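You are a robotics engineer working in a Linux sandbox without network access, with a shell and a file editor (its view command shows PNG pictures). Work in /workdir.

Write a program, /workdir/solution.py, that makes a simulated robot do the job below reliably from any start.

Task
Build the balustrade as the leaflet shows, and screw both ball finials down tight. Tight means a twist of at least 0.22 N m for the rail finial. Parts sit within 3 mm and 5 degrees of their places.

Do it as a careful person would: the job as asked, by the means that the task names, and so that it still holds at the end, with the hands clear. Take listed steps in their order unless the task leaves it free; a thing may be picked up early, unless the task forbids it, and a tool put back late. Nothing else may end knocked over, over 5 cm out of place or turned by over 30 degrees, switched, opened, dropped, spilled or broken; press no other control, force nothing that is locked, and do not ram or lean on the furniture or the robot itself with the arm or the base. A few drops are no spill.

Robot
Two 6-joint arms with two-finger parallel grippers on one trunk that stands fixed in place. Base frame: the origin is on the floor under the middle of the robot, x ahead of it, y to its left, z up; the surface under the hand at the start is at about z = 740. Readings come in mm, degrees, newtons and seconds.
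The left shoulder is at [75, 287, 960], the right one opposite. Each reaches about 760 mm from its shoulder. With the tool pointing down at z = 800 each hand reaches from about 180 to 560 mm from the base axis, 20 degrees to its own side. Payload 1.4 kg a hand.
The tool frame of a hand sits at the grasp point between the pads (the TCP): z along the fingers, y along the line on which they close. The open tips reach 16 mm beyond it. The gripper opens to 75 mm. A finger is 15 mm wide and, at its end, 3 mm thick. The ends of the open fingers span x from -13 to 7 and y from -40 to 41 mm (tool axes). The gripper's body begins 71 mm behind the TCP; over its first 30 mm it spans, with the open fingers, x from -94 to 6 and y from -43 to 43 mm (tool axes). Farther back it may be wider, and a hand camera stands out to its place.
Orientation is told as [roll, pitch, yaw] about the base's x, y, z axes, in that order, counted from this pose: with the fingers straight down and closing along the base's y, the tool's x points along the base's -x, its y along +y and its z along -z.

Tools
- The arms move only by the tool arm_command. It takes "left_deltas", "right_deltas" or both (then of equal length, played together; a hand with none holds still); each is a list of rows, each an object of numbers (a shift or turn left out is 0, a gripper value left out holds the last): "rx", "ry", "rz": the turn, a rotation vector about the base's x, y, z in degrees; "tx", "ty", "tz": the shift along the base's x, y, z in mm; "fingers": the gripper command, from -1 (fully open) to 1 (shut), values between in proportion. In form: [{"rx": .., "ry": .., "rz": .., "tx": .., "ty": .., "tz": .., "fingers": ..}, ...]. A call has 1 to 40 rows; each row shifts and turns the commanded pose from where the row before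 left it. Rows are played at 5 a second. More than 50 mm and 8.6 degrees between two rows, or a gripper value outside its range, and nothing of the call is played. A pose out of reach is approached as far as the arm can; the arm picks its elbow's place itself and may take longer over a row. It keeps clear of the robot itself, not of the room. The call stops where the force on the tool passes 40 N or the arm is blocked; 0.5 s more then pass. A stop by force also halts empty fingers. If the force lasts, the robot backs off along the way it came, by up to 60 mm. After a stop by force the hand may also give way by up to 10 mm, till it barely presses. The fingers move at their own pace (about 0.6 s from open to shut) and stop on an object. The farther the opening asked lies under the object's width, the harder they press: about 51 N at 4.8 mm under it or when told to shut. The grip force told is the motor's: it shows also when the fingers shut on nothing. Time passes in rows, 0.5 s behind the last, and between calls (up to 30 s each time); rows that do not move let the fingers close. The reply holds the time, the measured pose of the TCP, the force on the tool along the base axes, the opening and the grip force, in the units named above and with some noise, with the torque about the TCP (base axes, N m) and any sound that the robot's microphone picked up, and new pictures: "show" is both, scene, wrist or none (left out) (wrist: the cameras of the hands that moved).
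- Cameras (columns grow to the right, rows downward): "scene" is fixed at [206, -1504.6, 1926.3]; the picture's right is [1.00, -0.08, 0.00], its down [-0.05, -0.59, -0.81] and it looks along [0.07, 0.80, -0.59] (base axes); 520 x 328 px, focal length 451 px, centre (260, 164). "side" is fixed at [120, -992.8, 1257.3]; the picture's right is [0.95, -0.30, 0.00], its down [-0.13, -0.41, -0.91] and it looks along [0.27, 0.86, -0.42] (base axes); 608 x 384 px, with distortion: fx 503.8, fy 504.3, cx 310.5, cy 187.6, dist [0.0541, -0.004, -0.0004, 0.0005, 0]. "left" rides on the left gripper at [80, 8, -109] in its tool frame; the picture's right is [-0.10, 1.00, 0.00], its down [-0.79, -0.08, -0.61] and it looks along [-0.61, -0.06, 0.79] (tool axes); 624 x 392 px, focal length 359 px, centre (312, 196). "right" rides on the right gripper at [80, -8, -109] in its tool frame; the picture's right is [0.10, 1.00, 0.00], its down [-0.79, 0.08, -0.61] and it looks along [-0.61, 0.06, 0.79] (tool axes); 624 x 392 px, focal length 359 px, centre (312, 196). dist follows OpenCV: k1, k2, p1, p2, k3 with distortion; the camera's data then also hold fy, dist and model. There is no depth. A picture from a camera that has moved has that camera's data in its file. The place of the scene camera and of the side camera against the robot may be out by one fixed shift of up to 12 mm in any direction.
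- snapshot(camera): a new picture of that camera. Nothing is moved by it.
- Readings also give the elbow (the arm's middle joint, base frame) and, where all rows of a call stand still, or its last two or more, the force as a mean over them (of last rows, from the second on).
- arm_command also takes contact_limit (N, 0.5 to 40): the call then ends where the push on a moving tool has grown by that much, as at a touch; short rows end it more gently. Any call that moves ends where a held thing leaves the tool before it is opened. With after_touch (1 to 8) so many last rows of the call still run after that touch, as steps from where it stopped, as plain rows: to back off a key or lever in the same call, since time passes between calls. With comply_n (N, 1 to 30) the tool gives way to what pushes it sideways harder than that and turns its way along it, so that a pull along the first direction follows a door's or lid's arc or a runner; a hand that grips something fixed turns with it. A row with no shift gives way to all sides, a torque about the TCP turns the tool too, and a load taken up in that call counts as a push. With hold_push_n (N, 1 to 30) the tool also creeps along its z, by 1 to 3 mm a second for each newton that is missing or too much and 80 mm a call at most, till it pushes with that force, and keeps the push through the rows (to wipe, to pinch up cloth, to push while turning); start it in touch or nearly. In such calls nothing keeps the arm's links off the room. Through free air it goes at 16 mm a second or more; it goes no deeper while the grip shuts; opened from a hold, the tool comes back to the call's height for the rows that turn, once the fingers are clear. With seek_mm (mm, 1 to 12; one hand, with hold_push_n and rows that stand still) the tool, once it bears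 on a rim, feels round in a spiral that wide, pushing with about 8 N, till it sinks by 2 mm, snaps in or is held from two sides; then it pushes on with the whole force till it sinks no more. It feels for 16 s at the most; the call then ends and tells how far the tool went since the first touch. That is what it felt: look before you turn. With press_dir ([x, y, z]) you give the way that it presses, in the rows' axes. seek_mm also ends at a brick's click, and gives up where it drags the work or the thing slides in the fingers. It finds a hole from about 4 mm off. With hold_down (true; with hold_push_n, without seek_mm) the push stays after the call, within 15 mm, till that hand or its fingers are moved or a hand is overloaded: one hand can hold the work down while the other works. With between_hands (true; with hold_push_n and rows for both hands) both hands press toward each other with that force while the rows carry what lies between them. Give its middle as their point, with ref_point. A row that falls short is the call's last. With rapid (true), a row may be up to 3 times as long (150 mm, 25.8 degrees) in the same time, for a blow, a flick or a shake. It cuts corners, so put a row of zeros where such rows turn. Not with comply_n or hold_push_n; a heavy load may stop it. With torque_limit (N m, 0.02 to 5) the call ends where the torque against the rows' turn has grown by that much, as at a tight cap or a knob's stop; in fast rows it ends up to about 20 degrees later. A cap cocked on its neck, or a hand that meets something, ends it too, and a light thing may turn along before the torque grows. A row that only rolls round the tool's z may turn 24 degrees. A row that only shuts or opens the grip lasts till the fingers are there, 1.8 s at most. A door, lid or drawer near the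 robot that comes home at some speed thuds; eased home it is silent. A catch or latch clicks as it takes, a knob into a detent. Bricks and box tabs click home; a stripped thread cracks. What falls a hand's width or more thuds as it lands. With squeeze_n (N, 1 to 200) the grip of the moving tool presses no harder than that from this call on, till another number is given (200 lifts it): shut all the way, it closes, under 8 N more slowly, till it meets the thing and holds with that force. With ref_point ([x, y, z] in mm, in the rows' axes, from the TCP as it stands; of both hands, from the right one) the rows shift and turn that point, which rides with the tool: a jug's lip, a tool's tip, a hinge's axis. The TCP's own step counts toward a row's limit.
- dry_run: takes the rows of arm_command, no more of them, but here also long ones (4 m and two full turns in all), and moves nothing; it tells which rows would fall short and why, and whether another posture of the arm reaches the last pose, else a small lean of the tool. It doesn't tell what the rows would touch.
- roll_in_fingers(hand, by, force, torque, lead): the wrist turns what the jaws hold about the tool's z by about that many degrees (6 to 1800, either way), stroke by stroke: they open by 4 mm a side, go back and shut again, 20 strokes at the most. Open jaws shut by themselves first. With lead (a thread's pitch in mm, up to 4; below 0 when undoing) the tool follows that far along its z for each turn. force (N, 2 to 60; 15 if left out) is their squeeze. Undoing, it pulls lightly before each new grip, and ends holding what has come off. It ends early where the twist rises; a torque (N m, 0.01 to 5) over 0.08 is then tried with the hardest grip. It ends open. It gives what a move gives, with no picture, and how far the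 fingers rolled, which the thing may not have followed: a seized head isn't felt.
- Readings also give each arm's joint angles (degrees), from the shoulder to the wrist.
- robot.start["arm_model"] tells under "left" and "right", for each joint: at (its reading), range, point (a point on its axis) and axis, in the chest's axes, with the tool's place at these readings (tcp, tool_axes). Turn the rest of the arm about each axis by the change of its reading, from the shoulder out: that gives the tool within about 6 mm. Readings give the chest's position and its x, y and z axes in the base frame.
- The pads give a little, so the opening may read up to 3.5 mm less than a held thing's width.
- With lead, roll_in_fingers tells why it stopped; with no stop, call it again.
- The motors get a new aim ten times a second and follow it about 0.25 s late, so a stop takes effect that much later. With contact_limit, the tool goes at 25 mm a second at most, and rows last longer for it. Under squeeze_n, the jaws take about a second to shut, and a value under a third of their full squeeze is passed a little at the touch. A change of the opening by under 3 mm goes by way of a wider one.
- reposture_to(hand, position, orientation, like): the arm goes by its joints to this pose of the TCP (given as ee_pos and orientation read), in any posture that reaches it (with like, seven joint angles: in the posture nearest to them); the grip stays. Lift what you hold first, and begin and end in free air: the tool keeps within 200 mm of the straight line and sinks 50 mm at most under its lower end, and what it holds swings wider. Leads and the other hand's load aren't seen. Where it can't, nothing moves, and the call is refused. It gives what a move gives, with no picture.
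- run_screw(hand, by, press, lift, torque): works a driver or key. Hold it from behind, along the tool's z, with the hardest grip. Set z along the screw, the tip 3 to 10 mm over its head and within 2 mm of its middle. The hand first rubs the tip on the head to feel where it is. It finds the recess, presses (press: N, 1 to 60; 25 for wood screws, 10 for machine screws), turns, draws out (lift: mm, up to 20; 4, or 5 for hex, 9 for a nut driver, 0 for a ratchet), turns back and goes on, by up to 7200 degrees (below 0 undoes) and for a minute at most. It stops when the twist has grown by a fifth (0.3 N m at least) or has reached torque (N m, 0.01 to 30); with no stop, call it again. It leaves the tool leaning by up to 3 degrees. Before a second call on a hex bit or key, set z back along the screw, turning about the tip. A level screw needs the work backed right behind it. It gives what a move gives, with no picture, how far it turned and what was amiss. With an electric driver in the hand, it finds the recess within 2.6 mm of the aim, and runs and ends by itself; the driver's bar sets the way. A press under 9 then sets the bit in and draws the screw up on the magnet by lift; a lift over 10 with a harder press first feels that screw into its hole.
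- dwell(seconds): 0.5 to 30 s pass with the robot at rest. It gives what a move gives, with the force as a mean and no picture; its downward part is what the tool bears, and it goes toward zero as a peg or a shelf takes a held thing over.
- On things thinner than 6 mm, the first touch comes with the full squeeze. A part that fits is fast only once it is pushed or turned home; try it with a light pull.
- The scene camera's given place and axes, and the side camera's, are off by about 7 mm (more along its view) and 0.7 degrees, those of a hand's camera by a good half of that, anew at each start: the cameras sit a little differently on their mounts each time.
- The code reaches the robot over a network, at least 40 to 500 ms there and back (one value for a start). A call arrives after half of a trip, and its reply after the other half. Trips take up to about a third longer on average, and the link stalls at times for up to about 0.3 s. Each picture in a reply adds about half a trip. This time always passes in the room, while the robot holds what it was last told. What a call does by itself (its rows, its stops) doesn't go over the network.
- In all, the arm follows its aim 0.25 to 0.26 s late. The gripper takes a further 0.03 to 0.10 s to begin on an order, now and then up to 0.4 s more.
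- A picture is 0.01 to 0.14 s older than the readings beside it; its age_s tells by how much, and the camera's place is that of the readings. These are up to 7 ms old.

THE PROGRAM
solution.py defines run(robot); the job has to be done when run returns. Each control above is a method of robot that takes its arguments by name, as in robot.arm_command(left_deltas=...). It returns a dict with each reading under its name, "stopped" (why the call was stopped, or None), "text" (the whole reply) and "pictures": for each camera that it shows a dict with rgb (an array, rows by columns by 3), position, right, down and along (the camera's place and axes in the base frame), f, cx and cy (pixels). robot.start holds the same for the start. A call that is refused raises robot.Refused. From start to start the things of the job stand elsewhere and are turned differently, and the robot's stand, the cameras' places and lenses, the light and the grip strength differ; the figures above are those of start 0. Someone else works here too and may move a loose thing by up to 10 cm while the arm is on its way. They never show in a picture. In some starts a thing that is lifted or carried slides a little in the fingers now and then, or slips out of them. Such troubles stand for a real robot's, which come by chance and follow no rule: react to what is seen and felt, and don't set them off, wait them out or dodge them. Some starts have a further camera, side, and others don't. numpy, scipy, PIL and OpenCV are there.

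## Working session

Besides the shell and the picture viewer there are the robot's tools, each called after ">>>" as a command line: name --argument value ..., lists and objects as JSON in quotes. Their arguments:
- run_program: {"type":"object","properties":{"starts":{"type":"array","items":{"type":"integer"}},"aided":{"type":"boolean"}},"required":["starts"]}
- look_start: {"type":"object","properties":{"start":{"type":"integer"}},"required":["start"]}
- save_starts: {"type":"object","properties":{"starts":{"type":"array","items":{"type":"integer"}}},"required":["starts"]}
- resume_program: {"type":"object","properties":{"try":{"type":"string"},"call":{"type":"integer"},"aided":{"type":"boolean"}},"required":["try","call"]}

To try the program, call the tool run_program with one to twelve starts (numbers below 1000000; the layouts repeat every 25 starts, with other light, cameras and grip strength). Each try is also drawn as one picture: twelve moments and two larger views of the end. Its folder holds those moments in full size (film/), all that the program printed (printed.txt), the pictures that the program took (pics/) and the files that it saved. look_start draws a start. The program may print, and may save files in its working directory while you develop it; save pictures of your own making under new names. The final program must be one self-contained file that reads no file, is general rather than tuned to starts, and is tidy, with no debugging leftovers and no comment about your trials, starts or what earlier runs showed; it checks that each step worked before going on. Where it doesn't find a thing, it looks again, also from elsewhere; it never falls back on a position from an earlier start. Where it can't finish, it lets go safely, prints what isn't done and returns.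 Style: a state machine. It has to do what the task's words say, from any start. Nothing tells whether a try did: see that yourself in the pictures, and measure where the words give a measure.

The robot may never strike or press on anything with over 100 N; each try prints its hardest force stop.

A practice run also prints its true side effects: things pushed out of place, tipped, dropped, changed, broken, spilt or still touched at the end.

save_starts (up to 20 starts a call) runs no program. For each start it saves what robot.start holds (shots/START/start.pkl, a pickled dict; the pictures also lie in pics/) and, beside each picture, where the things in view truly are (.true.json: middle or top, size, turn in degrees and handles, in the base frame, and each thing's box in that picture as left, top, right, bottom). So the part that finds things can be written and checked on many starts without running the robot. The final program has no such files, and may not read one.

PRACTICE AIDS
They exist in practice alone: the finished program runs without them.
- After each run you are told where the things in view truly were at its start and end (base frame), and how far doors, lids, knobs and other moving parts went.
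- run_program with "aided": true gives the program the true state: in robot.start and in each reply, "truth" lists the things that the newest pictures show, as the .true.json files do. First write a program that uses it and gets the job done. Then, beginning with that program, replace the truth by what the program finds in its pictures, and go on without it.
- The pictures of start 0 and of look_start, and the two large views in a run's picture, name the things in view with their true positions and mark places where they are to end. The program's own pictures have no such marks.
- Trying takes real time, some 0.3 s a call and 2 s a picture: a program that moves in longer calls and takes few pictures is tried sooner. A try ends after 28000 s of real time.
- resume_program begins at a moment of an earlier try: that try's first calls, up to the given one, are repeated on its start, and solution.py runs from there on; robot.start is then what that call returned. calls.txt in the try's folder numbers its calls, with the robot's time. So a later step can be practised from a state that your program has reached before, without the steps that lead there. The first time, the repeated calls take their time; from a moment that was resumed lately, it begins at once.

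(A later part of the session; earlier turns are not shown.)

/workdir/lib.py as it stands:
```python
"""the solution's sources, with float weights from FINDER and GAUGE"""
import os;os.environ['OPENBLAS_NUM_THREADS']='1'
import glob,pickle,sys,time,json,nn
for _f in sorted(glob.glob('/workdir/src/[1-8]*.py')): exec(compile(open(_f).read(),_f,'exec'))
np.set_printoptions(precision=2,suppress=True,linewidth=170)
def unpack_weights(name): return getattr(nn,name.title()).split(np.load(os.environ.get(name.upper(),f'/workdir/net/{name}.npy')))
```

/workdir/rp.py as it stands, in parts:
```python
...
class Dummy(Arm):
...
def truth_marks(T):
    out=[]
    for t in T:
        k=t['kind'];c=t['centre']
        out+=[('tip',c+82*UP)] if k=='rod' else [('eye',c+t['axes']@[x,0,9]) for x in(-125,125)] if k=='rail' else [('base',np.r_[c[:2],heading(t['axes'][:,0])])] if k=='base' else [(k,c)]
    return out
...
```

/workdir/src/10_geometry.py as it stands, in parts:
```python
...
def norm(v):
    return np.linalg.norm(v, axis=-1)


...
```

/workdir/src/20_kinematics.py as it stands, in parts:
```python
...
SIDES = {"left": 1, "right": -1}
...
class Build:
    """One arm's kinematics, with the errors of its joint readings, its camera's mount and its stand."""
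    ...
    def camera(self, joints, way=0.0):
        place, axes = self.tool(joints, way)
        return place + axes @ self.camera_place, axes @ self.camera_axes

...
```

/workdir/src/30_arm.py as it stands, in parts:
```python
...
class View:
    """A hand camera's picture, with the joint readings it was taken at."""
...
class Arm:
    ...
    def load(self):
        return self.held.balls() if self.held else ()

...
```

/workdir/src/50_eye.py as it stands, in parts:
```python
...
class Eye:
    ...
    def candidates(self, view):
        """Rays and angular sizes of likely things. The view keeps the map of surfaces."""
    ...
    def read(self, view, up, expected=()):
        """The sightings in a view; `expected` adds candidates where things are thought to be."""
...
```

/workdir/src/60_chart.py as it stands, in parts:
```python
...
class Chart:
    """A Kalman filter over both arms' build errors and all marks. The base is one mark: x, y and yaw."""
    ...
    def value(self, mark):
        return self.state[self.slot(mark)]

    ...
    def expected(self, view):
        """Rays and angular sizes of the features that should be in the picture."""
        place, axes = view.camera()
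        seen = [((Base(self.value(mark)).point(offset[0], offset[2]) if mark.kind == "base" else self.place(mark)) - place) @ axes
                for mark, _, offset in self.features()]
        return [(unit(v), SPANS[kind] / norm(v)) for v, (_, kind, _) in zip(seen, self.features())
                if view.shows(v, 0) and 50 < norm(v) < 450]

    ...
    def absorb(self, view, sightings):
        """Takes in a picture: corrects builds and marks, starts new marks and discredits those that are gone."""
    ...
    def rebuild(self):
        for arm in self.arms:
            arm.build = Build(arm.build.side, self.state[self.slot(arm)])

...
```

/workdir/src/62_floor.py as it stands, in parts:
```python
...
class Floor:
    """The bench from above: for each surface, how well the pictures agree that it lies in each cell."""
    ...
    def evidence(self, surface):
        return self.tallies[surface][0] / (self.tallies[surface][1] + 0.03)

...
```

```bash
cd /workdir; cat > dbg.py <<'E'
from rp import *
eye=Eye()
f=sys.argv[1]
d=pickle.load(open(f,'rb'));TH=pickle.load(open(f[:-2]+'fix','rb'))['things'];arms=[Dummy(h) for h in SIDES];chart=Chart(arms);V=d['V']
I=[i for h in SIDES for i in [i for i,v in enumerate(V) if v['h']==h][:10]];I.sort()
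print(np.array(d['E'])[:,:6])
for i in I:
    v=V[i];w=View(arms[v['h']=='right'],cv2.imread(v['file'])[...,::-1].copy(),359.4,v['j'],v['way']);S=eye.read(w,w.camera()[1][2],chart.expected(w))
    n0=list(chart.marks);lv=[m for m in chart.marks if m.levelled]
    chart.absorb(w,S)
    TM=truth_marks(TH[i])
    def err(m):
        c=[norm(chart.value(m)[:2]-p[:2]) for k,p in TM if k==m.kind];return round(min(c)) if c else -1
    print(i,v['h'],len(S),w.arm.build.errors[:6],'\n   old',[(m.kind,err(m),'L'*(m.levelled and m not in lv)) for m in chart.marks if m.seen==chart.pictures and m in n0],'\n   new',[(m.kind,err(m),'L'*m.levelled) for m in chart.marks if m not in n0])
E
python3 dbg.py lab/011_start21.an | cut -c1-330 | head -50;python3 dbg.py lab/011_start19.an | cut -c1-330 | head -44
```

```text
[[ 0.78  0.08  0.29  3.82 -3.56  2.23]
 [-0.06  0.11  0.13  0.76 -0.09 -1.36]]
0 left 11 [-0.    0.05  0.1  -0.   -0.    0.5 ] 
   old [] 
   new [('sleeve', 39, ''), ('cup', 29, ''), ('eye', 38, ''), ('tip', 34, ''), ('collar', 47, ''), ('finial', 34, ''), ('tip', 41, ''), ('cover', 52, ''), ('sleeve', 38, ''), ('stud', -1, ''), ('shoulder', -1, '')]
1 right 5 [ 0.    0.07  0.13  2.69 -3.08  0.32] 
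   old [] 
   new [('bead', 13, ''), ('urn', 17, ''), ('collar', 19, ''), ('hole', -1, 'L'), ('hole', -1, 'L')]
2 left 8 [-0.22  0.16  0.16  4.48 -3.31  2.4 ] 
   old [('collar', 12, ''), ('finial', 12, '')] 
   new [('eye', 14, ''), ('base', 14, '')]
3 left 9 [-0.35  0.15  0.16  4.14 -2.88  2.97] 
   old [('eye', 7, ''), ('collar', 9, ''), ('finial', 9, ''), ('cover', 5, ''), ('sleeve', 6, ''), ('eye', 9, '')] 
   new [('cover', 8, ''), ('tip', 7, ''), ('bead', 37, '')]
4 left 13 [-0.39 -0.26  0.12  4.35 -3.05  2.96] 
   old [('cup', 3, ''), ('eye', 4, ''), ('tip', 2, ''), ('finial', 6, 'L'), ('cover', 1, ''), ('sleeve', 3, ''), ('base', 6, ''), ('cover', 4, '')] 
   new []
5 left 7 [-0.35 -0.33  0.08  4.25 -3.41  2.58] 
   old [('sleeve', 5, ''), ('eye', 4, ''), ('collar', 6, 'L'), ('finial', 6, ''), ('sleeve', 3, 'L'), ('eye', 7, '')] 
   new [('stud', -1, 'L')]
6 left 5 [-0.35 -0.3   0.07  4.24 -3.46  2.57] 
   old [('sleeve', 4, ''), ('finial', 6, ''), ('sleeve', 2, ''), ('base', 4, ''), ('cover', 2, 'L')] 
   new []
7 left 8 [-0.8  -0.28  0.01  4.28 -3.46  2.5 ] 
   old [('eye', 4, ''), ('collar', 7, ''), ('bead', 18, ''), ('base', 7, '')] 
   new []
8 left 7 [-0.62 -0.29 -0.02  4.35 -3.44  2.4 ] 
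   old [('sleeve', 6, ''), ('cup', 5, 'L'), ('tip', 3, ''), ('tip', 2, ''), ('cover', 3, 'L'), ('cover', 1, ''), ('tip', 1, '')] 
   new []
9 left 3 [-0.61 -0.28 -0.03  4.35 -3.43  2.43] 
   old [('sleeve', 6, ''), ('cup', 5, ''), ('cover', 3, '')] 
   new []
10 left 9 [-0.58 -0.27 -0.03  4.34 -3.45  2.45] 
   old [('sleeve', 6, ''), ('eye', 4, ''), ('tip', 3, ''), ('tip', 2, ''), ('cover', 2, ''), ('sleeve', 2, ''), ('cover', 2, ''), ('tip', 1, '')] 
   new []
47 right 8 [ 0.88  0.06  0.08 -1.33 -2.11  3.61] 
   old [('finial', 7, '')] 
   new [('finial', 4, ''), ('eye', 6, ''), ('urn', 28, ''), ('bead', 31, ''), ('bead', 12, ''), ('hole', -1, 'L'), ('hole', -1, '')]
48 right 5 [ 0.51  0.13  0.15 -1.12 -1.95  4.09] 
   old [('collar', 12, ''), ('bead', 23, '')] 
   new [('bead', 10, ''), ('finial', 23, '')]
49 right 4 [ 0.87 -0.17  0.01 -0.29 -1.78  3.63] 
   old [('bead', 17, ''), ('collar', 10, ''), ('base', 7, '')] 
   new [('shoulder', -1, 'L')]
50 right 6 [ 1.45 -0.23  0.15  0.57 -1.83  2.41] 
   old [('eye', 10, ''), ('finial', 2, ''), ('urn', 18, ''), ('bead', 9, '')] 
   new [('finial', 14, ''), ('collar', 22, '')]
51 right 3 [ 1.26 -0.41  0.12  0.8  -1.76  2.6 ] 
   old [('collar', 6, ''), ('bead', 9, '')] 
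   new [('urn', 10, '')]
[[-0.13 -0.3  -0.19 -0.09  0.39  3.7 ]
 [-0.08  0.42 -0.02  1.07  0.53  0.95]]
0 left 12 [-0.01  0.05  0.12  1.66  1.83  0.75] 
   old [] 
   new [('sleeve', 18, ''), ('eye', 30, ''), ('tip', 22, ''), ('eye', 65, ''), ('tip', 16, ''), ('sleeve', 29, ''), ('cup', 19, ''), ('cover', 22, ''), ('finial', 79, ''), ('collar', 45, ''), ('hole', -1, 'L'), ('hole', -1, 'L')]
1 right 2 [0.08 0.07 0.12 1.93 1.33 3.03] 
   old [('collar', 32, '')] 
   new [('bead', 29, '')]
2 left 10 [0.59 0.12 0.2  6.65 3.14 0.05] 
   old [('collar', 20, ''), ('bead', 20, '')] 
   new [('sleeve', 25, ''), ('urn', 10, ''), ('collar', 19, ''), ('finial', 15, ''), ('finial', 12, ''), ('eye', 23, ''), ('bead', 22, ''), ('eye', 19, '')]
3 left 8 [ 0.96  0.12  0.16  5.97  1.15 -0.38] 
   old [('collar', 4, ''), ('bead', 3, ''), ('eye', 1, '')] 
   new [('base', 11, '')]
4 left 13 [0.87 0.16 0.14 5.79 1.84 0.4 ] 
   old [] 
   new [('bead', 50, ''), ('collar', 51, ''), ('collar', 47, ''), ('eye', 44, ''), ('finial', 38, ''), ('bead', 50, ''), ('finial', 47, ''), ('cover', 19, ''), ('base', 52, '')]
5 left 6 [0.87 0.16 0.14 5.79 1.84 0.4 ] 
   old [] 
   new [('collar', 53, ''), ('collar', 52, ''), ('sleeve', 57, ''), ('eye', 50, ''), ('bead', 54, ''), ('eye', 47, '')]
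6 left 16 [ 1.12 -0.13  0.13  5.65  0.87 -0.45] 
   old [('finial', 96, ''), ('base', 57, '')] 
   new [('collar', 54, ''), ('collar', 52, ''), ('shoulder', -1, 'L'), ('bead', 48, ''), ('stud', -1, 'L'), ('sleeve', 41, ''), ('finial', 45, ''), ('eye', 43, ''), ('finial', 46, ''), ('cover', 63, ''), ('urn', 23, ''), ('eye', 62, ''), ('bead', 50, '')]
7 left 8 [0.97 0.05 0.18 5.25 1.49 0.86] 
   old [('collar', 52, ''), ('collar', 56, ''), ('finial', 49, ''), ('finial', 45, ''), ('eye', 50, ''), ('bead', 53, '')] 
   new [('bead', 49, ''), ('urn', 48, '')]
8 left 10 [ 0.49 -0.31  0.26  5.84  1.32  1.29] 
   old [('tip', 40, ''), ('base', 52, '')] 
   new [('shoulder', -1, 'L'), ('tip', 24, ''), ('sleeve', 48, ''), ('cup', 44, ''), ('eye', 56, ''), ('shoulder', -1, 'L')]
9 left 10 [ 0.49 -0.33  0.26  5.85  1.33  1.31] 
   old [] 
   new [('tip', 36, ''), ('tip', 34, ''), ('sleeve', 46, ''), ('tip', 31, ''), ('cover', 52, ''), ('sleeve', 54, ''), ('eye', 52, ''), ('cup', 49, ''), ('base', 41, '')]
10 left 11 [ 0.63 -0.4   0.15  5.98  0.97  1.05] 
   old [('tip', 41, ''), ('tip', 44, ''), ('base', 27, '')] 
   new [('sleeve', 69, ''), ('cup', 58, ''), ('sleeve', 70, ''), ('cover', 71, ''), ('shoulder', -1, 'L'), ('hole', -1, 'L'), ('hole', -1, 'L')]
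47 right 4 [-0.17  0.01  0.1   1.13 -0.07  0.09] 
   old [('bead', 7, ''), ('urn', 6, '')] 
   new [('bead', 5, ''), ('collar', 5, '')]
48 right 0 [-0.17  0.01  0.1   1.13 -0.07  0.09] 
   old [] 
   new []
49 right 1 [-0.35 -0.    0.09  1.49  0.    0.09] 
   old [('urn', 5, '')] 
   new []
```

```bash
cd /workdir; cat > dbg.py <<'E'
from rp import *
eye=Eye()
for f in sys.argv[1:]:
  d=pickle.load(open(f,'rb'));TH=pickle.load(open(f[:-2]+'fix','rb'))['things'];arms=[Dummy(h) for h in SIDES];V=d['V']
  I=[i for h in SIDES for i in [i for i,v in enumerate(V) if v['h']==h][:10]];I.sort()
  W={};S={}
  for i in I:
    v=V[i];W[i]=w=View(arms[v['h']=='right'],cv2.imread(v['file'])[...,::-1].copy(),359.4,v['j'],v['way']);S[i]=eye.read(w,w.camera()[1][2])
  out=[]
  for lev in (1,0):
   out.append('|')
   for k in range(5):
    chart=Chart(arms);chart.rebuild();made=[0];add=chart.add
    def a(*x): made[0]+=1;return add(*x)
    chart.add=a
    if not lev: chart.level=lambda m:None
    for i in (I if k==0 else np.random.default_rng(k).permutation(I)): chart.absorb(W[i],S[i])
    e=np.array([A.build.errors[:6] for A in arms])-np.array(d['E'])[:,:6]
    out.append('%d:%.1f'%(made[0],np.abs(e[:,3:5]).max()))
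  print(f[4:],*out,flush=True)
E
(python3 dbg.py lab/010*.an > /tmp/a.txt &  python3 dbg.py lab/011*.an lab/009*.an >/tmp/b.txt; wait); cat /tmp/a.txt /tmp/b.txt
```

```text
010_start1.an | 24:0.6 24:0.6 23:0.7 24:0.7 24:0.6 | 24:0.6 24:0.6 23:0.7 24:0.6 24:0.6
010_start10.an | 24:0.4 25:0.3 24:0.3 24:0.3 24:0.4 | 24:0.4 24:0.4 24:0.3 24:0.3 24:0.4
010_start11.an | 24:0.3 23:0.3 25:0.3 25:0.6 25:0.3 | 24:0.3 25:0.4 25:0.3 25:0.5 25:0.3
010_start12.an | 23:0.2 23:0.2 24:0.2 24:0.2 23:0.2 | 24:0.3 26:0.2 24:0.2 25:0.2 25:0.3
010_start2.an | 24:0.1 25:0.1 25:0.1 26:0.3 24:0.1 | 24:0.2 25:0.1 24:0.1 29:0.3 24:0.1
010_start3.an | 26:0.3 24:0.3 23:0.3 24:0.3 25:0.3 | 26:0.2 24:0.3 23:0.3 24:0.2 25:0.3
010_start4.an | 25:0.4 24:0.4 25:0.4 24:0.4 25:0.4 | 25:0.4 24:0.4 25:0.4 24:0.4 25:0.4
010_start5.an | 25:0.2 26:0.2 23:0.2 26:0.2 24:0.2 | 25:0.2 26:0.2 23:0.2 27:0.2 24:0.2
010_start6.an | 23:0.5 22:0.4 22:0.4 23:0.4 23:0.4 | 23:0.4 22:0.4 23:0.4 22:0.4 23:0.4
010_start7.an | 26:0.4 23:0.3 25:0.3 24:0.3 25:0.3 | 28:0.4 26:0.4 25:0.3 25:0.4 25:0.4
010_start8.an | 24:0.2 27:0.2 25:0.2 27:0.2 26:0.2 | 24:0.1 27:0.1 27:0.2 27:0.1 26:0.2
010_start9.an | 24:0.6 23:0.6 23:0.5 24:0.4 26:0.5 | 24:0.6 23:0.7 30:0.5 24:0.5 26:0.6
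011_start13.an | 25:0.3 25:0.3 23:0.6 23:0.4 23:0.3 | 25:0.3 25:0.4 23:0.5 23:0.5 23:0.4
011_start14.an | 22:0.5 25:0.4 23:0.5 24:0.4 22:0.5 | 24:0.5 25:0.4 23:0.5 22:0.4 24:0.5
011_start15.an | 27:0.2 27:0.2 27:0.3 25:0.3 26:0.2 | 27:0.2 26:0.2 27:0.4 26:0.3 26:0.2
011_start16.an | 21:0.2 25:0.1 24:0.2 25:0.1 25:0.2 | 21:0.2 25:0.1 24:0.2 25:0.1 25:0.2
011_start17.an | 23:0.5 23:0.5 22:0.5 23:0.5 23:0.5 | 23:0.5 23:0.5 23:0.5 23:0.5 23:0.5
011_start18.an | 23:0.2 23:0.2 23:0.2 22:0.2 23:0.2 | 23:0.2 23:0.1 23:0.1 22:0.2 23:0.2
011_start19.an | 94:5.7 21:0.2 21:0.2 22:0.3 22:0.2 | 23:0.5 21:0.3 21:0.2 22:0.3 22:0.3
011_start20.an | 25:0.3 25:0.3 23:0.3 24:0.3 81:3.1 | 24:0.3 26:0.3 23:0.3 24:0.3 25:0.4
011_start21.an | 39:1.0 24:0.3 24:0.2 25:0.3 49:1.7 | 25:0.4 24:0.3 24:0.1 31:0.2 27:0.3
011_start22.an | 23:0.6 26:0.5 24:0.6 24:0.5 23:0.6 | 23:0.5 26:0.5 24:0.6 24:0.5 23:0.6
011_start23.an | 45:0.3 25:0.1 22:0.1 21:0.1 21:0.1 | 44:0.3 25:0.1 22:0.1 21:0.1 21:0.1
011_start24.an | 25:0.3 26:0.3 24:0.3 25:0.3 25:0.3 | 25:0.3 26:0.3 24:0.3 25:0.3 25:0.2
009_start0.an | 22:0.2 25:0.1 23:0.1 22:0.1 22:0.1 | 22:0.1 25:0.1 23:0.1 22:0.1 22:0.1
```

```bash
cd /workdir; cat label.py fake.py; cat scene.py | head -60; cat /tmp/go.sh
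```

```text
from scene import *
CL='other table board rest holder leaflet base beam shaft cover sleeve cup bead urn collar finial tip stud shoulder hole eye'.split();CI={k:i for i,k in enumerate(CL)}
ANY=len(CL)   # some background class
yy,xx=np.mgrid[:196,:312];PIX=np.stack([2*xx+.5,2*yy+.5],-1);RAY=unit(np.concatenate([(PIX-C)/F,np.ones((196,312,1))],-1)).astype('f')
def hit_box(o,d,half):
    with np.errstate(all='ignore'):
        a,b=(-np.array(half)-o).astype('f')/d,(np.array(half)-o).astype('f')/d;lo,hi=np.minimum(a,b).max(-1),np.maximum(a,b).min(-1)
    return np.where((lo<hi)&(lo>0),lo,np.inf)
def hit_rev(o,d,prof):
    P=[(0,prof[0][1])]+list(prof)+[(0,prof[-1][1])];best=np.full(d.shape[:-1],np.inf);d=d.astype(float);dd=d[...,0]**2+d[...,1]**2;od=o[0]*d[...,0]+o[1]*d[...,1];oo=o[0]**2+o[1]**2
    with np.errstate(all='ignore'):
      for (r0,z0),(r1,z1) in zip(P,P[1:]):
        if abs(z1-z0)<1e-6:
            t=(z0-o[2])/d[...,2];ok=(oo+2*t*od+t*t*dd<max(r0,r1)**2)&(t>0);best=np.where(ok&(t<best),t,best);continue
        k=(r1-r0)/(z1-z0);e=r0+k*(o[2]-z0);A=dd-(k*d[...,2])**2;B=od-e*k*d[...,2];q=np.sqrt(B*B-A*(oo-e*e))
        for t in((-B-q)/A,(-B+q)/A):
            z=o[2]+t*d[...,2];best=np.where((z>=z0)&(z<=z1)&(t>0)&(t<best),t,best)
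    return best
class Canvas:
    def __init__(s,c,R): s.c,s.R=c,R;s.D=RAY@R.T.astype('f');s.z=np.full((196,312),np.inf);s.id=np.zeros((196,312),'B');s.T=[]
    def window(s,p,A,half):
        q=(p+(np.array([[i,j,k] for i in(-1,1) for j in(-1,1) for k in(-1,1)])*half)@A.T-s.c)@s.R
        if q[:,2].max()<5: return None
        if q[:,2].min()<5: return np.s_[:,:]
        u=(q[:,:2]/q[:,2:]*F+C)/2;lo=np.maximum(np.floor(u.min(0))-1,0).astype(int);hi=np.minimum(u.max(0)+2,[312,196]).astype(int)
        return np.s_[lo[1]:hi[1],lo[0]:hi[0]] if (hi>lo).all() else None
    def put(s,p,A,shape,label):
        rev=isinstance(shape,list);half=[max(r for r,z in shape)]*2+[max(abs(z) for r,z in shape)] if rev else shape;w=s.window(p,A,half)
        if w is None: return
        o=(s.c-p)@A;d=s.D[w]@A.astype('f');t=hit_rev(o,d,shape) if rev else hit_box(o,d,shape);m=t<s.z[w]
        s.z[w][m]=t[m];s.id[w][m]=label(o+d[m]*t[m][:,None]) if callable(label) else label
    def mark(s,k,p,axis,w=1.,key=-1):
        s.T.append([CI[k],*((p-s.c)@s.R),*(axis@s.R),w,key,*p]);return 31+len(s.T)
def rim(k,half,b): return lambda q:np.where((abs(q[:,:2])>np.array(half[:2])-b).any(1),ANY,CI[k])
def fat(prof,g): return [(r+g,z) for r,z in prof]
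def render(v,c,R,E,Fu,things):
    """things: dicts with kind, centre, axes (base, rail) or axis, weight, key"""
    cv=Canvas(c,R);b=Fu['bench'];B=about(2,b[2]);o=np.r_[b[:2],740.]
    with np.errstate(all='ignore'):
        t=(740-c[2])/cv.D[...,2];q=(c+cv.D*t[...,None]-o)@B
    cv.id[:]=np.where((t>0)&(q[...,0]>-215)&(q[...,0]<520)&(abs(q[...,1])<1100),ANY,0);cv.id[(t>0)&(q[...,0]>-150)&(q[...,0]<430)&(abs(q[...,1])<620)]=1
    for k,half,z,g in(('left',(149,114,7.5),747.5,1.5),('right',(149,114,7.5),747.5,1.5),('rest',(25,120,7.5),747.5,3),('holder',(18,85,12),767,1)):
        x=Fu[k];A=about(2,x[2]);p=np.r_[x[:2],z];cv.put(p-.1*UP,A,np.add(half,[g,g,0]),ANY);cv.put(p,A,np.add(half,[-g,-g,0]),CI.get(k,2));
        if k=='rest':
            for y in(-90,90): cv.put(p+A@[0,y,11],A,(24,8,3.5),CI[k])
    x=Fu['leaflet'];A=about(2,x[2]);L=A@about(1,-61.5);p=np.r_[x[:2],740]+A@[-24,0,0]
    cv.put(p+L@[150,0,0],L,(168,228,1),lambda q:np.where((abs(q[:,0])>138)|(abs(q[:,1])>196),ANY,CI['leaflet']))
    if (c-p-L@[150,0,0])@L[:,2]<25 or abs((c-p)@A[:,1])>200: cv.put(p+A@[190,0,60],A,(90,228,60),ANY)
    by=lambda k:[t for t in things if t['kind']==k]
    ends=lambda t:[(t['centre']+82*s*t['axis'],s*t['axis']) for s in(-1,1)]
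    for t in things:
        k,p,w,key=t['kind'],t['centre'],t.get('weight',1.),t['key']*10
        if k=='base':
            A=t['axes'];o=p-104.5*A[:,2];H=[]
            for n,x in enumerate((-60,0,60)):
                h=o+A@[x,0,40];H.append(CI['base'] if any(norm((e-h)[:2])<7 and e[2]<h[2]-1 for r in by('rod') for e,_ in ends(r)) else cv.mark('hole',h,A[:,0],w,key+n))
            cv.put(o+24*A[:,2],A,(158,27,16),lambda q:np.where((q[:,2]>15.9)&(abs(q[:,0])<80)&(np.hypot((q[:,0]+90)%60-30,q[:,1])<14),np.array(H)[np.clip(np.round(q[:,0]/60).astype(int)+1,0,2)],CI['base']))
            for n,x in enumerate((-125,125)):
                cv.put(o+A@[x,0,4],A,(32,65,4),CI['base']);s=o+A@[x,0,209];h=o+A@[x,0,167]
                a=CI['shaft'] if any(norm(f['centre']-23*f['axis']-s+8*UP)<10 for f in by('finial')) else cv.mark('stud',s,A[:,2],w,key+3+n)
                e=CI['shaft'] if any(abs(r['centre'][2]-h[2]-9)<8 and norm(r['centre']-p)<90 for r in by('rail')) else cv.mark('shoulder',h,A[:,2],w,key+5+n)
                cv.put(o+A@[x,0,0],A,[(12,40),(12,165),(10,167),(4.8,167),(4.8,209)],lambda q:np.where(q[:,2]>180,a,np.where(q[:,2]>143,e,CI['shaft'])))
        elif k=='rail':
            A=t['axes'];H=[CI['beam'] if any(norm(f['centre']-p-A@[x,0,15])<8 for f in by('collar')) else cv.mark('eye',p+A@[x,0,9],-np.sign(x)*A[:,0],w,key+n) for n,x in enumerate((-125,125))]
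            cv.put(p,A,(152,18,9),lambda q:np.where(abs(q[:,0])>102,np.where(q[:,0]<0,*H),CI['beam']))
        elif k=='rod':
            H=[]
            for n,(e,a) in enumerate(ends(t)):
                buried=(a[2]<-.9 and e[2]<779) or any(norm((e-r['centre'])@r['axes']*[0,1,1])<10 and norm(e-r['centre'])<80 for r in by('rail')) or any(norm(f['centre']-e)<PROF[f['kind']][-1][1]+1 for f in things if f['kind'] in('sleeve','cup','bead','urn'))
                H.append(CI['shaft'] if buried else cv.mark('tip',e,a,w,key+n))
            cv.put(p,upright_on(t['axis']),fat(PROF[k],.4),lambda q:np.where(q[:,2]>56,H[1],np.where(q[:,2]<-56,H[0],CI['shaft'])))
        else: cv.put(p,upright_on(t['axis']),PROF[k],cv.mark(k,p,t['axis'],w,key))
    # things that may hide the scene: the robot's body, the other arm, the own hand
    maybe=np.zeros((196,312),'B');sure=maybe.copy();zz=np.minimum(cv.z,np.where(cv.D[...,2]<0,(740-c[2])/np.minimum(cv.D[...,2],-1e-4),1e4))
    maybe[hit_box(c-[-20,0,855],cv.D,(178,430,52))<zz]=1;sure[hit_box(c-[-20,0,862],cv.D,(155,400,15))<zz]=1;maybe[hit_box(c-[-40,0,400],cv.D,(150,150,430))<zz]=1
    a=v['h']=='left';O=Build(-SIDES[v['h']],E[int(a)]);ob=O.balls(v['oj'][None],v['ogap'])[0];pl=O.chain(v['oj'])[0];ob=np.vstack([ob]+[np.r_[pl[1]+s*(pl[2]-pl[1]),45] for s in np.linspace(-.3,1,8)])
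    def hull(P,grow,out,depth):
        q=(P[:,:3]-c)@R;ok=q[:,2]>P[:,3]+5
        if not ok.any(): return
        q,r=q[ok],np.maximum(P[ok,3]+grow,.3);an=np.linspace(0,6.28,11)[:,None,None];u=(q[:,:2]/q[:,2:]*F+C+(r*norm(q)/q[:,2]**2*F)[:,None]*np.concatenate([np.cos(an),np.sin(an)],2)).reshape(-1,2)/2
        m=np.zeros((196,312),'B');cv2.fillConvexPoly(m,cv2.convexHull(np.clip(u,-3000,3000).astype('i')),1);out[(m>0)&(zz>(norm(q)-r).min()+depth)]=1
    nf=len(FINGER_BALLS)
    for P in[ob[:nf],ob[nf:2*nf],ob[2*nf:2*nf+20]]+[x[None] for x in ob[2*nf+20:]]: hull(P,7 if len(P)==1 else 3,maybe,0)
    for x in ob: hull(x[None],-.35*x[3]-1,sure,2*x[3])
    Bd=Build(SIDES[v['h']],E[1-int(a)]);f=FINGER_BALLS+[0,v['gap']/2,0,0];T=lambda P:np.c_[(P[:,:3]-Bd.camera_place)@Bd.camera_axes@R.T+c,P[:,3]]
    for P in(f,f*[1,-1,1,1],PALM_BALLS[:20]): hull(T(P),3.5,maybe,0)
    for P in(f[5:],f[5:]*[1,-1,1,1],PALM_BALLS[:20]): hull(T(P),-4,sure,75)
    maybe|=sure;cv.id[sure>0]=0;cv.id[maybe>0]|=128
    return cv.id,np.array(cv.T,'f').reshape(-1,12)
def thing(t,key,axes):
    k=KIND[t['name']];p=np.array(t['centre'],float);o=dict(kind=k,centre=p,key=key)
    if k=='base': o['axes']=about(2,t['yaw']);p[2]=844.5
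    elif k=='rail':
        A=about(2,t['yaw']);o['axes']=A@about(1,t['tilt']*axes.get('rail',1)) if t['tilt']>1 else A
    elif t['tilt']<3 or t['tilt']>177:
        o['axis']=UP*(1 if t['tilt']<3 else -1);h=PROF[k][-1][1]
        for z in(740,755):
            if abs(p[2]-h-z)<.7: p[2]=z+h
    else:
        a=axes.get(tuple(t['centre']),0)
        if abs(t['tilt']-90)<2: a=t['yaw']-90
        o['axis']=about(2,a)@about(1,t['tilt'])@UP;o['weight']=.3
    return o
def static_world(d,n):
    Fu,ax=pickle.load(open(f'lab/furn{n%25}.pkl','rb'));x=Fu['right'];bj=45 if x[2]>25 else 0;Fu['bench']=np.r_[(Fu['left'][:2]+x[:2])/2,bj];return Fu,ax
def views_things(d,ax):
    """per view, the things with the unlisted ones carried over"""
    cur=world(d['V']);cnt={};state=[]
    for t in cur:
        cnt[t['name']]=cnt.get(t['name'],0)+1
        if cnt[t['name']]<={'plain baluster':3,'baluster cup':1,'slim urn':1}.get(t['name'],2): state.append(t)
    out=[]
    for v in d['V']:
        used=set()
        for _,i,t in sorted([(norm(np.subtract(s['centre'],t['centre'])),i,n) for i,s in enumerate(state) for n,t in enumerate(v['truth']) if s['name']==t['name']]):
            if i in used or -1-t in used: continue
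            used|={i,-1-t};state[i]=v['truth'][t]
        out.append([thing(t,i,ax) for i,t in enumerate(state)])
    return out
def paint(v,ids):
    im=cv2.resize(cv2.imread(v['file']),(312,196),interpolation=cv2.INTER_AREA);col=np.random.default_rng(3).integers(40,255,(128,3));col[0]=0;col[ANY]=128
    o=(.65*255*(im/255)**.7+.35*col[ids&127]).astype('B');o[(ids>127)&((xx+yy)%6==0)]=255;return o
if __name__=='__main__':
  for fn in sys.argv[1:]:
    d=pickle.load(open(fn,'rb'));n=int(fn.split('start')[1][:-3]);Fu,ax=static_world(d,n);c,R=d['o']['pose'];out=[];fix=pickle.load(open(fn[:-2]+'fix','rb')) if os.path.exists(fn[:-2]+'fix') else None
    TH=fix['things'] if fix else views_things(d,ax)
    if fix: c,R=fix['pose'];d['E']=fix['E']
    for i,(v,th) in enumerate(zip(d['V'],TH)):
        ids,T=render(v,c[i],R[i],d['E'],Fu,th);T[:,7]*=1 if d['o']['n'][i]>60 else .4
        if n==0 and 14<=i<46: ids[(ids==ANY)|(ids==2)|(ids==4)|(ids==1)]=ANY;T[:,7]*=.3
        out.append(dict(jpg=cv2.imencode('.jpg',cv2.imread(v['file']),[cv2.IMWRITE_JPEG_QUALITY,96,cv2.IMWRITE_JPEG_SAMPLING_FACTOR,cv2.IMWRITE_JPEG_SAMPLING_FACTOR_444])[1],ids=cv2.imencode('.png',ids)[1],T=T,area=np.bincount(ids.ravel(),minlength=128)[32:32+len(T)],up=R[i][2]))
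    pickle.dump(out,open(fn[:-2]+'lb','wb'))
import pickle,sys,numpy as np,importlib.util,json,os,time
from kin import *
class Fake:
    class Refused(Exception): pass
    def __init__(s,n):
        s.start=pickle.load(open(f'/workdir/shots/{n}/start.pkl','rb'));s.start['truth']=json.load(open(f'/workdir/shots/{n}/pics/000_scene.true.json'))['things'];s.st=dict(s.start);s.t=0
        s.pose={h:fk(h,canon(h,s.start[h+'_joint angles'])) for h in('left','right')}
    def arm_command(s,show='none',**k):
        for h in s.pose:
            for r in k.get(h+'_deltas',[]):
                d=np.array([r.get(x,0) for x in('tx','ty','tz')]);w=[r.get(x,0) for x in('rx','ry','rz')]
                assert np.linalg.norm(d)<=50 and np.linalg.norm(w)<=8.6,(d,w)
                p,R=s.pose[h];s.pose[h]=p+d,rv(w)@R;s.t+=.2
            a=ik(h,*s.pose[h]);g=1 if h=='left' else -1
            s.st[h+'_joint angles']=[-g*a[0],a[1],0,a[2]+90,a[3]+90,g*a[4]+90,g*a[5]];s.st[h+'_ee_pos']=s.pose[h][0].tolist()
        s.t+=.8;s.st['clock']=s.t
        s.st['pictures']=s.start['pictures']
        return dict(s.st)
    def __getattr__(s,n): return lambda **k:dict(s.st)
sp=importlib.util.spec_from_file_location('sol','/workdir/solution.py');m=importlib.util.module_from_spec(sp);sys.modules['sol']=m;sp.loader.exec_module(m)
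for n in sys.argv[1:]:
    os.makedirs(f'/tmp/start{n}',exist_ok=True);os.chdir(f'/tmp/start{n}');f=Fake(int(n));t=time.time();m.run(f);print(n,'time',f.t,'cpu',time.time()-t)
from off import *
from prof import world
KIND={'post foot cover':'cover','plain baluster':'rod','baluster sleeve':'sleeve','baluster cup':'cup','baluster bead':'bead','slim urn':'urn','top rail':'rail','finial collar':'collar','rail finial':'finial','balustrade base':'base'}
sph=lambda R,zc,z:[(np.sqrt(max(R*R-(x-zc)**2,0)),x) for x in z]
PROF=dict(cover=[(25,-9),(25,2),(22.5,2),(22.5,5.5),(19.5,5.5),(19.5,9)],sleeve=[(11.5,-23),(11.5,23)],cup=[(19,-15),(19,-1),(18,-1),(18,4.3),(16.7,4.3),(16.7,9.6),(15,9.6),(15,15)],
 bead=sph(19.5,0,[-16.5,-13,-8,-3,3,8,13,16.5]),urn=[(13.5,-31),(13.5,-27.5),(11,-22),(15.5,-17),(20,-9),(22.7,-3),(23,5),(21.5,12),(18.5,17.5),(14,22),(14,31)],
 collar=[(17.5,-6),(17.5,6)],finial=[(12,-23),(12,-18),(8.5,-17),(8.5,-10.2)]+sph(17.7,5.3,[-6,-1,5.3,11,16,20,22.3,23]),rod=[(6,-82),(6,82)])
def rings(kind,p,axis=UP,n=24):
    a=np.linspace(0,2*np.pi,n,endpoint=False);P=np.array(PROF[kind])
    return p+np.stack([P[:,:1]*np.cos(a),P[:,:1]*np.sin(a),P[:,1:]+0*a],-1).reshape(-1,3)@upright_on(axis).T
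def regauge(d,w,t):
    """turn the calibrated world by w degrees about z and shift it by t"""
    A=about(2,w);E=d['E'].copy()
    for a,s in enumerate((1,-1)):
        r=np.array([60,300.*s,960]);E[a,12:15]=A@(r+E[a,12:15])+t-r;E[a,15:18]=turn_vector(A@turn(E[a,15:18]))
    return E,np.c_[d['slack'][:,:3]@A.T,d['slack'][:,3:]@A.T]
def mosaic(d,z,S=1.,O=(0,-750),size=(900,1550),I=None):
    c,R=d['o']['pose'];st=[]
    for i,v in enumerate(d['V']):
        if d['o']['n'][i]<100 or c[i][2]<1000 or R[i][2,2]>-.6: continue
        H=K@R[i].T@(np.array([[S,0,O[0]],[0,S,O[1]],[0,0,z]])-np.outer(c[i],[0,0,1]));im=cv2.imread(v['file'])
        w=cv2.warpPerspective(np.dstack([im,255-255*hand_mask(v,4)]),H,size,flags=cv2.WARP_INVERSE_MAP|cv2.INTER_LINEAR)
        yy,xx=np.ogrid[:size[1],:size[0]];w[(H[2,0]*xx+H[2,1]*yy+H[2,2])<30]=0;st.append(np.where(w[...,3:]==255,np.maximum(w[...,:3],1),0))
    st=np.sort(np.array(st),0);n=(st>0).sum(0);return np.take_along_axis(st,(len(st)-1-n//2)[None],0)[0]
if __name__=='__main__':
  for f in sorted(glob.glob('lab/*.ba')):
    d=pickle.load(open(f,'rb'));n=int(f.split('start')[1][:-3]);c,R=d['o']['pose'];B=[]
    for i in(0,1):
        for t in json.load(open(f"shots/{n}/pics/000_{d['V'][i]['h']}.true.json"))['things']:
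            k=KIND[t['name']]
            if 'box' in t and k in PROF and t['tilt']<2: B.append((i,rings(k,np.array(t['centre'])),np.array(t['box'])-.5,k))
    def res(x):
        A=about(2,x[0]);out=[]
        for i,P,b,k in B:
            u=proj(A@c[i]+[x[1],x[2],0],A@R[i],P);out.append(np.r_[u.min(0),u.max(0)]-b)
        return np.array(out)
    r=res([0,0,0]);b=np.array([x[2] for x in B]);ok=np.tile(abs(r[:,2:]-r[:,:2])<.1*(b[:,2:]-b[:,:2]),2)&(b>0)&(b<[622,390,622,390])
    x=least_squares(lambda x:res(x)[ok],[0,0,0],loss='soft_l1').x;ok=(abs(res(x))<3)&(b>0)&(b<[622,390,622,390]);o=least_squares(lambda x:res(x)[ok],x,loss='soft_l1',f_scale=.7);x=o.x
    d['gauge']=x;print(n,x,ok.sum(),'rms %.2f'%o.fun.std(),'sd',np.sqrt(np.diag(np.linalg.inv(o.jac.T@o.jac)))*.7)
    d['E0']=d['E'];d['E'],d['slack']=regauge(d,x[0],[x[1],x[2],0]);A=about(2,x[0]);d['o']['pose']=(c@A.T+[x[1],x[2],0],A@R);d['o']['P']=d['o']['P']@A[:2,:2].T+x[1:]
    pickle.dump(d,open(f[:-2]+'an','wb'))
cd /workdir
half(){ python3 label.py "$@"; for f in "$@"; do python3 pack.py ${f%.an}.lb; HARD=1 python3 patch.py ${f%.an}.ix; done; }
L=($(ls lab/*.an)); half ${L[@]:0:13} & half ${L[@]:13}; wait
PROCS=1 python3 train.py Gauge net/g2.npy 30 0.003 net/g1.npy > net/g2.log 2>&1 &
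PROCS=1 python3 train.py Finder net/f2.npy 30 0.003 net/f1.npy > net/f2.log 2>&1; wait
```

```bash
cd /workdir; cat > dbg.py <<'E'
from rp import *
eye=Eye();out=[]
for f in sys.argv[1:]:
  d=pickle.load(open(f,'rb'));arms=[Dummy(h) for h in SIDES];V=d['V']
  for A,e in zip(arms,d['E']): A.build=Build(A.build.side,np.r_[e,np.zeros(6)])
  I=[i for h in SIDES for i in [i for i,v in enumerate(V) if v['h']==h][:10]];I.sort();fl=Floor()
  for i in I:
    v=V[i];w=View(arms[v['h']=='right'],cv2.imread(v['file'])[...,::-1].copy(),359.4,v['j'],v['way']);eye.candidates(w);fl.absorb(w,i)
  out.append(np.dstack([127+127*fl.evidence(k) for k in('table','board','rest')]).astype('B')[60:-20,20:230])
cv2.imwrite('/tmp/a.png',cv2.resize(np.hstack(out),None,fx=1.6,fy=1.6))
E
python3 dbg.py lab/*_start{23,21,19,9}.an
```

```text
(no output)
```

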